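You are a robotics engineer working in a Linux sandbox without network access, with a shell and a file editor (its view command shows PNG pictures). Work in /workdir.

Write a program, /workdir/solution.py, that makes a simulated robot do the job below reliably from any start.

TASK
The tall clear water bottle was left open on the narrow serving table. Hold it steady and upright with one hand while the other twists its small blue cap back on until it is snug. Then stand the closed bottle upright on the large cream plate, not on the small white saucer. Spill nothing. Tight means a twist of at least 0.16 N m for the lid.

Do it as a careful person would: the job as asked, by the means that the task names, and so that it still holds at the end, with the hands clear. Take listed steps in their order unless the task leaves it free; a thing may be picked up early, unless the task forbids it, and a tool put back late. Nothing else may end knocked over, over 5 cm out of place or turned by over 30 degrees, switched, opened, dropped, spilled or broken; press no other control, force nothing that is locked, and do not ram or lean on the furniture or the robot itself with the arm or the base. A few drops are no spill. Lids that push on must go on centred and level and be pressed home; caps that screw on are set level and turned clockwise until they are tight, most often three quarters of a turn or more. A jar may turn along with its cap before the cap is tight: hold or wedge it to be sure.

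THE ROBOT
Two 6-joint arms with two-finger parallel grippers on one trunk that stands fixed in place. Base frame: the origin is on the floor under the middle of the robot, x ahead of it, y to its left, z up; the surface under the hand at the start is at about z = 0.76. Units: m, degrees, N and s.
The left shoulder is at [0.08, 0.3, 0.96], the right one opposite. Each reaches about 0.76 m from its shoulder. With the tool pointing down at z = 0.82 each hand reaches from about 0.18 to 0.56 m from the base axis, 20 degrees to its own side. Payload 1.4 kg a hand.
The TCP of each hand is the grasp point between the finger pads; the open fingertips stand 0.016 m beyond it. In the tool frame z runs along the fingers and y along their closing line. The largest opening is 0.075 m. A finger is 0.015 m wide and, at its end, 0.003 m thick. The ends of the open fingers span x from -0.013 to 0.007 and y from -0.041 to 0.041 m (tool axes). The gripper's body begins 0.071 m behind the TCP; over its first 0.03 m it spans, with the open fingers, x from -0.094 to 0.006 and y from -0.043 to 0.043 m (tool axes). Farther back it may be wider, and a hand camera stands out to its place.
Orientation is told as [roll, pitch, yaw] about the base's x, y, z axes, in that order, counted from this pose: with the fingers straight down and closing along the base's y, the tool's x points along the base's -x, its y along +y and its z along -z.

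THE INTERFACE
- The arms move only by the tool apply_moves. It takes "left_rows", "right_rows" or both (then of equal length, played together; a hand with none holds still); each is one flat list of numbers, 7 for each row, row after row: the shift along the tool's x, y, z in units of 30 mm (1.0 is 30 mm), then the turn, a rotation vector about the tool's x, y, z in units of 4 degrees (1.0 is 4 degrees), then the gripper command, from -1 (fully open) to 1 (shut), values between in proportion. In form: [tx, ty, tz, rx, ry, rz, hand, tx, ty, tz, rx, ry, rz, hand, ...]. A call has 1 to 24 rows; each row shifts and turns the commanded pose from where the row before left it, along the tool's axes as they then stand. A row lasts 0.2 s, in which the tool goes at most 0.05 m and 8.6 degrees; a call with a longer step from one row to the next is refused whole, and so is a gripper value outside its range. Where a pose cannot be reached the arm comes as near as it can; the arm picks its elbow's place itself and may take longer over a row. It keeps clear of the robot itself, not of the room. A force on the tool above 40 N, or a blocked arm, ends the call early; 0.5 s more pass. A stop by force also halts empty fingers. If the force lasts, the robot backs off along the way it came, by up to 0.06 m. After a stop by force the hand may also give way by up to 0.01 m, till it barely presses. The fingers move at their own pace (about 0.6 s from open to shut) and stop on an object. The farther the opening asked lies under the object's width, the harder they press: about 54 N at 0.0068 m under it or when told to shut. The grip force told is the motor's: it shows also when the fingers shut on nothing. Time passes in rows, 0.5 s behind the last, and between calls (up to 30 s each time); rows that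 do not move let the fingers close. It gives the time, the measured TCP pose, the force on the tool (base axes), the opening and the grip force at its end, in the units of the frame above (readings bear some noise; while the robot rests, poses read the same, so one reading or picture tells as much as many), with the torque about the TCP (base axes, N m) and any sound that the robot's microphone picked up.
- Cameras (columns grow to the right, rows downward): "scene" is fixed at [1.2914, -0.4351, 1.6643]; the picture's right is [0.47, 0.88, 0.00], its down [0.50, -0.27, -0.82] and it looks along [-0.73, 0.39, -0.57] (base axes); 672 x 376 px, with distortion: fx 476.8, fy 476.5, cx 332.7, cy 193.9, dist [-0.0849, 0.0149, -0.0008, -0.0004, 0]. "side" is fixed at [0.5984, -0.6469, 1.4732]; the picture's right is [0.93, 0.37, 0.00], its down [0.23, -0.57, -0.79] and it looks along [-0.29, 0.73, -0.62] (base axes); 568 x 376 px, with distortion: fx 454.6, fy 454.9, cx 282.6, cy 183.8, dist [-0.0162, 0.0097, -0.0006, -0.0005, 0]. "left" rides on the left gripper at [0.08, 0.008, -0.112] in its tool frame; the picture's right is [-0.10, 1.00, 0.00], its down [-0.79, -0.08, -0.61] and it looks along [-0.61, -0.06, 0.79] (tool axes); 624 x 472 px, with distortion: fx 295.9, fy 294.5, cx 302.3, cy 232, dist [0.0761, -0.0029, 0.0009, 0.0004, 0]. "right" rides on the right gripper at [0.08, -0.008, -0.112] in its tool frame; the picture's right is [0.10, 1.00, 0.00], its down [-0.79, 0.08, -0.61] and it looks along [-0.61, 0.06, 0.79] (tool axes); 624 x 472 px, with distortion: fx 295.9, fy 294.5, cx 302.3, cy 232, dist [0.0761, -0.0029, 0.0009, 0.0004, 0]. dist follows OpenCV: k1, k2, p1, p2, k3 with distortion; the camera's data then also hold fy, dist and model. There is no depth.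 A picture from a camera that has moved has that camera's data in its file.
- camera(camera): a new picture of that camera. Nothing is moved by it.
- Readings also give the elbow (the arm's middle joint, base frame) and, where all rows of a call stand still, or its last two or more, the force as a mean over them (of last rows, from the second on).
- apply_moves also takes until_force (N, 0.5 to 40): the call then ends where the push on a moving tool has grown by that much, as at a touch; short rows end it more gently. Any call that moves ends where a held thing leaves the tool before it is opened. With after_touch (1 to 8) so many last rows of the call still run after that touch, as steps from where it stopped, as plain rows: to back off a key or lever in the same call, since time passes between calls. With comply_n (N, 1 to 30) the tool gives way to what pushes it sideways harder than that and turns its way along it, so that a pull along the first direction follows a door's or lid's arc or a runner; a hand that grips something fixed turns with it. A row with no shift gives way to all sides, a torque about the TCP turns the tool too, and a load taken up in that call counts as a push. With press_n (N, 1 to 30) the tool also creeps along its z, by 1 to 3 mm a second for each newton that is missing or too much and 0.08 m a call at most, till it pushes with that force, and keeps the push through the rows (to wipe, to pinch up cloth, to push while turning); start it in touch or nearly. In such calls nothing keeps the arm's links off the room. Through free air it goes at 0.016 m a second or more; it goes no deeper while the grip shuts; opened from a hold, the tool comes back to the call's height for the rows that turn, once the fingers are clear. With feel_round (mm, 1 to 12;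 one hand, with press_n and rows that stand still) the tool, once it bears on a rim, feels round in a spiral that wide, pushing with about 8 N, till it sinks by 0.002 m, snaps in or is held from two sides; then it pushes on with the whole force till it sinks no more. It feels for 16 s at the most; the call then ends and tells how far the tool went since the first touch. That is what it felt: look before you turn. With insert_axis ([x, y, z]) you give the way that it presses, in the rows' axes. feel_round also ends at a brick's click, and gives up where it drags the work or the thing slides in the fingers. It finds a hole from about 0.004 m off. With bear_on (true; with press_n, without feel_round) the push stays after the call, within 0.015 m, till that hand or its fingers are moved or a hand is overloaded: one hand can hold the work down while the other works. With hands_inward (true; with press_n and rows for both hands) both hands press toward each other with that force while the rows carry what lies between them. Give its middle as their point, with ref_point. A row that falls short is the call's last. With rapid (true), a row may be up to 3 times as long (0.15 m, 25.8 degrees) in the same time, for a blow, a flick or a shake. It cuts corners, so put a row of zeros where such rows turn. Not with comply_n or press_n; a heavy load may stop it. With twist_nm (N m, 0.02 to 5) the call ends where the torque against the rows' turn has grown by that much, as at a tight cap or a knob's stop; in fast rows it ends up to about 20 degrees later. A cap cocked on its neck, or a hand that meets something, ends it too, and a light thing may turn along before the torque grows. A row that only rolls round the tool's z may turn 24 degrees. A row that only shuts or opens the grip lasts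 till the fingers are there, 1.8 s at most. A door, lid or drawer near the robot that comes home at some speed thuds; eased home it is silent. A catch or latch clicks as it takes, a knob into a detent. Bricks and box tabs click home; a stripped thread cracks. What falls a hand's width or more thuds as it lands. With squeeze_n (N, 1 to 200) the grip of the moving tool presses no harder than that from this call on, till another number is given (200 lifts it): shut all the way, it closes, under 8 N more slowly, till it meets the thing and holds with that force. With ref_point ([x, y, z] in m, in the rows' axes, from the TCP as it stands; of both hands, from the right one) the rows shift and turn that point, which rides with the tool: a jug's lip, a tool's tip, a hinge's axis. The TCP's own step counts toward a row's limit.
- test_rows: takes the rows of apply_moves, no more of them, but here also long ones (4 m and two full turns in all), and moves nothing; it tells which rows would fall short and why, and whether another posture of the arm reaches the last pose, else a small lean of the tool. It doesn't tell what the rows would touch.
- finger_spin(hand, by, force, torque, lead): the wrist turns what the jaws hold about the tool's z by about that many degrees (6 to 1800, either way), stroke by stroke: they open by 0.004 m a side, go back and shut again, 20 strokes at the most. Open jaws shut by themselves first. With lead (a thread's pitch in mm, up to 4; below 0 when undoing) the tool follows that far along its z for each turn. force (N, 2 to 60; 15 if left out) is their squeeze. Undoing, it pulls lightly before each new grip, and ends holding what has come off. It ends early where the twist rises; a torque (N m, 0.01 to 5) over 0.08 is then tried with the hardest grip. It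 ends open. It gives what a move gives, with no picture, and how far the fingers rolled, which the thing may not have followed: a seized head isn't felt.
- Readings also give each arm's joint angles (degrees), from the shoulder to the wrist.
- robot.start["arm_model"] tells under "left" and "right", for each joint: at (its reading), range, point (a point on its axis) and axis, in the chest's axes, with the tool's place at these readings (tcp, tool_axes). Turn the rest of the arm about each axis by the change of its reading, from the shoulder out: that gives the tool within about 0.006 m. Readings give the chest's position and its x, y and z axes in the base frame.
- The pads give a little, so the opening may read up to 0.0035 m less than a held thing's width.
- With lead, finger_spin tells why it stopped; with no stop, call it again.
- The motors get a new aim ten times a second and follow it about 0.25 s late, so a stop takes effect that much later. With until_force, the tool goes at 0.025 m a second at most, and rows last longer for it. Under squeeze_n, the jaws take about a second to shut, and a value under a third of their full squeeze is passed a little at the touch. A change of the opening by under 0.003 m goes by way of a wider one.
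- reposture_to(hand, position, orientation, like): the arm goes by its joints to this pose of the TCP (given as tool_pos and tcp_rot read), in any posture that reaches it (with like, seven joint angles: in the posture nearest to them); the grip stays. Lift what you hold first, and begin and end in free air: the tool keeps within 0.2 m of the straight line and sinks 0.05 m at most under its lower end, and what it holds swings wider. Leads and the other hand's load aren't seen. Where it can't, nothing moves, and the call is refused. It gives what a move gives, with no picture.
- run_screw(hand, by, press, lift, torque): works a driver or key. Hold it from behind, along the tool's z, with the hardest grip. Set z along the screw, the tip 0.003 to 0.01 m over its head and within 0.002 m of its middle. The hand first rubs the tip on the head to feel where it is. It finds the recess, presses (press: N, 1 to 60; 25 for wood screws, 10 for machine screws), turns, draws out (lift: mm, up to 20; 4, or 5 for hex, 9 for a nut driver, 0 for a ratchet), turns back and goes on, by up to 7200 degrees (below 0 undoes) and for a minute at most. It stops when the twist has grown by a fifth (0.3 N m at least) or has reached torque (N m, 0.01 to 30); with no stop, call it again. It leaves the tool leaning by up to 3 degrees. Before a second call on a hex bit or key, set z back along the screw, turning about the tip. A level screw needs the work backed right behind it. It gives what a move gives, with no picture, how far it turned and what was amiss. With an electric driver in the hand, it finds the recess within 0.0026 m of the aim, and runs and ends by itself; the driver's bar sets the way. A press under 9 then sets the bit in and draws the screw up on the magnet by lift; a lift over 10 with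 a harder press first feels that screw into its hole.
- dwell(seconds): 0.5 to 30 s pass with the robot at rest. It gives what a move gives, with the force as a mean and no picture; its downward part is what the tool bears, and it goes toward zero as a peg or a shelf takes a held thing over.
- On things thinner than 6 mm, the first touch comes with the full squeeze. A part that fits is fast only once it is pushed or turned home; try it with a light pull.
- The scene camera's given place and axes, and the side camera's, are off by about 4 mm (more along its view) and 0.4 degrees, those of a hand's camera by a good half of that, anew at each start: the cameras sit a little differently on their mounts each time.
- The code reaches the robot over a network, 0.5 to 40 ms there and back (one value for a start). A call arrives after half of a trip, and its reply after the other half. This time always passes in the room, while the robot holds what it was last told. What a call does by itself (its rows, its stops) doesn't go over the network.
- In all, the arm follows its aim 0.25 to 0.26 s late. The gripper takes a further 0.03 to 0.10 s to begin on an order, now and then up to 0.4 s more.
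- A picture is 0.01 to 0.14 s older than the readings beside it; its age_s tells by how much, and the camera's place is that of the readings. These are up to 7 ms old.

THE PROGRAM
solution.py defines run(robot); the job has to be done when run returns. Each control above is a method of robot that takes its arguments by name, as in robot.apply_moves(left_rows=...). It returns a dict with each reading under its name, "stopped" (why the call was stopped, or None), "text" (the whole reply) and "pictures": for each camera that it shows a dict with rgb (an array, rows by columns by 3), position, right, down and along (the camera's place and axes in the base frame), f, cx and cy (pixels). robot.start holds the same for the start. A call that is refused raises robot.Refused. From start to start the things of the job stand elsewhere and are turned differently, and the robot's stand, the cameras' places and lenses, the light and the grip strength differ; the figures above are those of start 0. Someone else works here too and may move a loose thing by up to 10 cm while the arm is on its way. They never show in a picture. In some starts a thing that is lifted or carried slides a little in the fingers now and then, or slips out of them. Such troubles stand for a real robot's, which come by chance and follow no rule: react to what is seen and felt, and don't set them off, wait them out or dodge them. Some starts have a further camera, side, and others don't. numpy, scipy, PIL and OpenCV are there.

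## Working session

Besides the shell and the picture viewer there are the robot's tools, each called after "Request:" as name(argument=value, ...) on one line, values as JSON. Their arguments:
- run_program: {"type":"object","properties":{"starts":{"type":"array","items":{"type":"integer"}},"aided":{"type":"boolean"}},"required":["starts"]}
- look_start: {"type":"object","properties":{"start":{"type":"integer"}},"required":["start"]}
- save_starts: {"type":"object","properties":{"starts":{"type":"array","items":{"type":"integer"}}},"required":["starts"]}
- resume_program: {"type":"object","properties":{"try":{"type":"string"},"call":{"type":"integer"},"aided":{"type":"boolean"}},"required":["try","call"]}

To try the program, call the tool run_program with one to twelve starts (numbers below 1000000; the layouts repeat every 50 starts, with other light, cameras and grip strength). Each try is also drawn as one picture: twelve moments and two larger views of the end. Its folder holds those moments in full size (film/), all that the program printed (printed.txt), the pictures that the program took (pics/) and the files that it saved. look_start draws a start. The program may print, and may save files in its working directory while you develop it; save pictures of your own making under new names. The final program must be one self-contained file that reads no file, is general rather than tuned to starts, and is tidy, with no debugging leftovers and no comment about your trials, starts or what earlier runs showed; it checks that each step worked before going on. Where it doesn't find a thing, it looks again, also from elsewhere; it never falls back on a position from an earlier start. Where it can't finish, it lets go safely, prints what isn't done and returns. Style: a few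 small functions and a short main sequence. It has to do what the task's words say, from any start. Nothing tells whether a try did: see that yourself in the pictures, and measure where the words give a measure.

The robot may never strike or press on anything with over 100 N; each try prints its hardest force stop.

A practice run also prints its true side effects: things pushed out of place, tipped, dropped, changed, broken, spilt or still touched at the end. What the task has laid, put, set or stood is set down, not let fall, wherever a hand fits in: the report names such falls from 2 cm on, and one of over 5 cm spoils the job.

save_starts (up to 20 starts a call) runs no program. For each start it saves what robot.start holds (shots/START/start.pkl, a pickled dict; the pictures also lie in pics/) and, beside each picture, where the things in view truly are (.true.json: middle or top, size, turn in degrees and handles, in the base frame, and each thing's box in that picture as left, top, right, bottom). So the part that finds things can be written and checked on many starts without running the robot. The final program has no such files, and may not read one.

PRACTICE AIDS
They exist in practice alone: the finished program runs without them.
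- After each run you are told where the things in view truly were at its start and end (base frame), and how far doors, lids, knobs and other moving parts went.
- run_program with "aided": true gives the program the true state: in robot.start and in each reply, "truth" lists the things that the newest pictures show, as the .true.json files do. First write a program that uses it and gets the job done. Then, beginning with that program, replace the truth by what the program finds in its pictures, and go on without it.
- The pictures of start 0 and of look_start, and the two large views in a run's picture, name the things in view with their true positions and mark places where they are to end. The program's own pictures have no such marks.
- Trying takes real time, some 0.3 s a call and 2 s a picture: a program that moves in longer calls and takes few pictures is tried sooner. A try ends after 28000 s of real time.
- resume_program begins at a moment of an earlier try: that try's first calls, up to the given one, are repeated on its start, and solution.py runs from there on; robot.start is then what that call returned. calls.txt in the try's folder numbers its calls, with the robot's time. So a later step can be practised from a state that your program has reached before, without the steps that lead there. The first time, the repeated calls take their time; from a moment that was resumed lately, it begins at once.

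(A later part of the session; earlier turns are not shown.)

```bash
cd /workdir; for d in runs/046*196* runs/046*224*; do echo == $d; grep -n -A70 'ranges' $d/notes.txt | cut -c1-200 | head -90; done
```

```text
== runs/046_start196
36:[115 p28] ranges 42 [109.000,49.000] -1.0
37-[116 p28] stroke False -0.42 [np.float64(-0.02)] 30.9 B[420,93,867]t1 C[420,91,973]t1y-30
38-[121 p29] neck_capped 0.56 [12.2,5.1,15.1]
39-[126 p30] neck_capped 0.78 [-2.9,-2.5,-13.0]
40-[130 p30] TROUBLE the right hand did not get to its place B[420,93,867]t1 C[422,92,973]t1y-30
41:[135 p30] ranges 42 [109.000,49.000] -1.0
42-[141 p31] neck_capped 0.71 [2.8,2.5,1.3]
43-[144 p32] neck_capped 0.56 [8.7,7.3,11.3]
44-[149 p33] neck_capped 0.75 [-4.9,-1.0,-7.5]
45-[153 p33] TROUBLE the right hand did not get to its place B[420,92,867]t1 C[422,91,973]t1y-30
46:[158 p33] ranges 42 [104.000,49.000] -1.0
47-[164 p34] neck_capped 0.73 [0.2,-0.1,-0.2]
48-[167 p35] neck_capped 0.67 [3.5,-0.2,-2.8]
49-[172 p36] neck_capped 0.72 [-1.9,-1.7,-5.8]
50-[176 p37] neck_capped 0.65 [-1.3,0.8,0.4]
51-[178 p37] stroke False 54.45 [np.float64(0.11)] 30.7 B[420,92,867]t1 C[422,91,973]t1y-84
52-[183 p38] neck_capped 0.69 [1.1,1.7,0.1]
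53-[188 p39] neck_capped 0.71 [-0.9,-1.5,-2.2]
54-[193 p40] neck_capped 0.68 [-0.6,1.1,0.4]
55-[195 p41] neck_capped 0.69 [-0.7,1.2,-0.8]
56-[197 p41] stroke False 54.38 [np.float64(0.06)] 31.0 B[420,92,867]t1 C[422,91,972]t1y-138
57-[202 p42] neck_capped 0.66 [0.4,3.3,2.3]
58-[206 p43] neck_capped 0.7 [-0.1,-1.9,-0.3]
59-[208 p43] stroke False 54.26 [np.float64(0.11)] 31.2 B[421,93,867]t1 C[422,92,972]t1y168
60-[213 p44] neck_capped 0.67 [2.3,-2.8,4.1]
61-[216 p45] neck_capped 0.69 [0.1,-0.6,-0.6]
62-[218 p45] stroke False 54.43 [np.float64(0.1)] 31.1 B[421,93,867]t1 C[423,92,971]t1y114
63-[223 p46] neck_capped 0.67 [0.1,0.9,3.2]
64-[226 p47] neck_capped 0.69 [0.3,-2.0,0.5]
65-[231 p48] neck_capped 0.64 [-0.3,0.4,-0.1]
66-[236 p49] neck_capped 0.72 [0.0,0.5,-0.4]
67-[244 p49] stroke True 49.14 [np.float64(-0.1), np.float64(0.3), np.float64(0.34)] 30.9 B[421,92,867]t1 C[423,91,970]t1y66
68-[246 p49] turned 266.25
69-[251 p51] plate [-12,-2] [297,-488] B[421,92,867]t1 C[423,91,970]t1y67
70-[252 p51] carry 0 4.4 [2,1,-5] lag [8,-7,25] 63.0 B[419,92,901]t3 C[423,90,1004]t3y66
71-[253 p52] watch 0.64 -0.6 -0.5 true -0.1
72-[254 p52] carry 0.06 4.4 [0,2,-5] lag [10,-7,24] 63.0 B[431,134,902]t3 C[435,132,1005]t3y73
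73-[255 p53] watch 0.66 -0.9 -0.5 true -0.6
74-[256 p53] carry 0.06 4.39 [1,0,-4] lag [10,-4,23] 63.0 B[441,175,902]t3 C[446,174,1006]t3y80
75-[257 p54] watch 0.54 -4.1 -0.5 true -0.2
76-[258 p54] carry 0.06 4.36 [0,-0,-5] lag [10,-3,24] 63.0 B[445,218,901]t3 C[450,217,1005]t3y87
77-[259 p55] watch 0.64 -0.5 -0.5 true -0.3
78-[260 p55] carry 0.07 4.37 [-1,1,-7] lag [12,-3,25] 63.0 B[443,261,900]t3 C[449,261,1003]t3y94
79-[261 p56] watch 0.62 -0.9 -0.5 true -0.7
80-[262 p56] carry 0.08 4.44 [-1,1,-7] lag [12,-1,24] 63.0 B[437,305,900]t3 C[443,306,1004]t3y101
81-[263 p57] watch 0.63 0.6 -0.5 true -0.6
82-[264 p57] carry 0.08 4.5 [-2,1,-7] lag [13,-0,24] 63.0 B[426,348,900]t3 C[431,350,1004]t3y109
83-[265 p58] watch 0.69 -0.2 -0.5 true -0.7
84-[266 p58] carry 0.09 4.57 [-1,0,-5] lag [11,2,22] 63.0 B[412,387,902]t3 C[416,390,1006]t3y116
85-[267 p59] watch 0.72 -0.0 -0.5 true -0.9
86-[268 p59] carry 0.1 4.56 [-1,0,-5] lag [11,3,21] 62.3 B[392,424,901]t3 C[396,427,1005]t3y120
87-[269 p60] watch 0.74 0.0 -0.5 true 0.0
88-[270 p60] carry 0.11 4.56 [-2,-1,-7] lag [11,5,22] 62.3 B[368,458,899]t3 C[371,462,1003]t3y128
89-[271 p61] watch 0.73 0.4 -0.5 true 0.3
90-[272 p61] carry 0.12 4.63 [-3,-0,-8] lag [11,5,24] 62.3 B[341,488,898]t3 C[345,492,1001]t3y135
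91-[273 p62] watch 0.72 0.1 -0.5 true -0.2
92-[274 p62] carry 0.14 4.76 [-3,-1,-8] lag [11,6,23] 61.7 B[311,514,897]t4 C[315,519,1000]t4y139
93-[275 p63] watch 0.66 0.9 -0.5 true 0.9
94-[276 p63] carry 0.17 4.88 [-2,-1,-8] lag [9,7,24] 60.6 B[280,536,893]t3 C[283,541,996]t3y145
95-[277 p64] watch 0.75 3.9 -0.5 true 4.6
96-[278 p64] carry 0.2 5.02 [-3,-1,-8] lag [8,8,23] 61.5 B[246,553,893]t4 C[248,559,996]t4y153
97-[279 p65] watch 0.72 3.9 -0.5 true 4.8
98-[280 p65] carry 0.25 5.15 [-2,-0,-7] lag [6,8,22] 61.5 B[212,567,894]t3 C[213,573,998]t3y160
99-[281 p66] watch 0.73 3.7 -0.5 true 5.4
100-[282 p66] carry 0.33 5.21 [-2,-1,-7] lag [5,9,21] 61.5 B[177,576,893]t4 C[178,582,997]t4y168
101-[283 p67] watch 0.74 3.9 -0.5 true 6.1
102-[284 p67] carry 0.5 5.29 [-3,-1,-7] lag [5,10,21] 61.5 B[142,579,886]t3 C[141,585,990]t3y175
103-[285 p68] watch 0.71 10.6 -0.5 true 12.9
104-[286 p68] carry 0 5.37 [-3,-2,-8] lag [5,10,23] 61.5 B[140,579,897]t3 C[140,584,1000]t3y176
105-[287 p69] watch 0.72 10.3 10.6 true 12.3
106-[288 p69] carry 1.0 5.48 [-3,-1,-6] lag [4,9,21] 61.5 B[107,580,898]t3 C[105,585,1002]t3y-177
107-[289 p70] watch 0.74 10.2 10.6 true 13.1
108-[291 p72] plate [-14,-1] [-17,0] B[107,580,898]t3 C[105,584,1002]t3y-177
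109-[292 p72] set down [-4,3,3] 11 61.5 B[106,584,873]t1 C[105,585,977]t1y-176
110-[296 p73] end 0.85 [0.400,-1.200] [-18,3] B[106,583,873]t0 C[106,583,976]t0y-176
111-[303 p75] time 366.6
== runs/046_start224
34:[102 p26] ranges 42 [88.000,33.000] -24.0
35-[103 p26] stroke False 9.72 [np.float64(0.16)] 31.1 B[488,107,867]t0 C[489,107,973]t1y-31
36-[108 p27] neck_capped 0.67 [-11.6,-5.2,-19.5]
37-[113 p28] neck_capped 0.13 [6.1,-7.0,12.8]
38-[113 p28] TROUBLE the bottle's neck is not where it should be B[488,107,867]t0 C[488,106,973]t0y-32
39:[117 p28] ranges 42 [88.000,33.000] -24.0
40-[123 p29] neck_capped 0.66 [-3.7,-2.7,0.4]
41-[126 p30] neck_capped 0.66 [-2.8,1.8,-10.0]
42-[130 p31] neck_capped 0.65 [3.6,6.6,11.5]
43-[135 p32] neck_capped 0.65 [2.7,3.1,1.9]
44-[140 p33] neck_capped 0.66 [-2.6,-3.0,-6.3]
45-[146 p33] stroke False 53.8 [np.float64(0.13)] 31.0 B[489,108,867]t1 C[490,108,972]t1y-85
46-[151 p34] neck_capped 0.59 [-11.1,-11.8,-20.8]
47-[156 p35] neck_capped 0.45 [10.8,13.0,13.0]
48-[161 p36] neck_capped 0.61 [-1.0,0.5,1.8]
49-[166 p37] neck_capped 0.63 [1.7,-0.1,3.5]
50-[172 p37] stroke False 54.64 [np.float64(-0.04)] 30.7 B[489,108,867]t0 C[489,108,972]t1y-139
51-[177 p38] neck_capped 0.39 [-5.3,21.1,15.1]
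52-[177 p38] TROUBLE the bottle's neck is not where it should be B[489,108,867]t0 C[489,108,972]t0y-138
53:[181 p38] ranges 42 [83.000,33.000] -24.0
54-[185 p39] neck_capped 0.66 [-4.0,-11.7,-10.1]
55-[188 p40] neck_capped 0.68 [2.0,3.6,-0.4]
56-[192 p41] neck_capped 0.65 [-0.7,0.4,0.3]
57-[194 p41] stroke False 49.23 [np.float64(0.07)] 31.2 B[489,108,867]t0 C[489,107,971]t1y172
58-[199 p42] neck_capped 0.65 [1.5,1.7,4.3]
59-[202 p43] neck_capped 0.63 [1.0,0.4,0.4]
60-[204 p43] stroke False 48.85 [np.float64(0.1)] 30.8 B[489,108,867]t0 C[490,108,971]t1y124
61-[209 p44] neck_capped 0.68 [0.3,-1.3,-2.6]
62-[213 p45] neck_capped 0.64 [1.4,1.7,2.3]
63-[218 p46] neck_capped 0.63 [-1.4,0.4,-0.1]
64-[220 p46] stroke False 48.13 [np.float64(0.26)] 30.7 B[489,108,867]t1 C[490,108,970]t1y78
65-[225 p47] neck_capped 0.69 [0.9,-1.1,-0.1]
66-[230 p48] neck_capped 0.64 [1.3,0.3,0.6]
67-[235 p49] neck_capped 0.66 [-1.0,0.4,-0.1]
68-[240 p50] neck_capped 0.69 [-1.3,-0.2,0.6]
69-[244 p50] stroke True 8.15 [np.float64(-0.29), np.float64(0.23), np.float64(0.37)] 30.9 B[489,108,867]t1 C[490,108,970]t1y71
70-[246 p50] turned 274.37
71-[249 p50] RESYNC right [-7,1,4]
72-[252 p52] plate [2,2] [125,-255] B[489,108,867]t1 C[490,108,970]t1y71
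73-[253 p52] carry 0 4.4 [1,0,-7] lag [13,-6,35] 63.5 B[489,108,898]t2 C[493,106,1002]t2y71
74-[254 p53] watch 0.71 -1.8 -0.7 true 0.9
75-[255 p53] carry 0.12 4.48 [-0,-1,-8] lag [14,-4,36] 63.5 B[482,147,897]t3 C[487,146,1000]t3y81
76-[256 p54] watch 0.73 -0.4 -0.7 true 0.7
77-[257 p54] carry 0.14 4.6 [1,-1,-6] lag [13,-3,33] 63.5 B[475,186,899]t2 C[479,186,1002]t2y91
78-[258 p55] watch 0.75 -0.4 -0.7 true 0.7
79-[259 p55] carry 0.17 4.64 [0,-0,-6] lag [14,-3,31] 63.5 B[463,224,899]t2 C[467,225,1003]t2y101
80-[260 p56] watch 0.71 -1.6 -0.7 true 0.6
81-[261 p56] carry 0.2 4.69 [0,-1,-4] lag [13,-2,27] 63.5 B[449,258,901]t2 C[452,260,1004]t2y111
82-[262 p57] watch 0.61 -2.0 -0.7 true 0.5
83-[263 p57] carry 0.25 4.66 [1,-0,-5] lag [11,-1,24] 63.5 B[431,290,900]t2 C[435,293,1004]t2y121
84-[264 p58] watch 0.63 -2.6 -0.7 true 1.3
85-[265 p58] carry 0.33 4.64 [1,-1,-3] lag [10,0,20] 63.5 B[412,319,901]t2 C[414,322,1004]t2y131
86-[266 p59] watch 0.6 -0.3 -0.7 true 1.5
87-[267 p59] carry 0.5 4.58 [-0,0,-3] lag [9,0,18] 63.5 B[388,346,900]t2 C[390,350,1003]t2y141
88-[268 p60] watch 0.67 -1.7 -0.7 true 2.4
89-[269 p60] carry 1.0 4.51 [-1,0,-4] lag [8,2,16] 63.5 B[365,367,898]t3 C[366,373,1001]t3y151
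90-[270 p61] watch 0.69 -0.6 -0.7 true 3.9
91-[272 p63] plate [-1,1] [1,4] B[365,367,898]t3 C[366,373,1001]t3y151
92-[273 p63] set down [2,2,6] 2 63.5 B[367,369,873]t2 C[366,373,977]t2y152
93-[277 p64] end 0.92 [4.100,-1.600] [4,2] B[368,365,873]t0 C[368,365,976]t0y152
94-[283 p66] time 358.3
```

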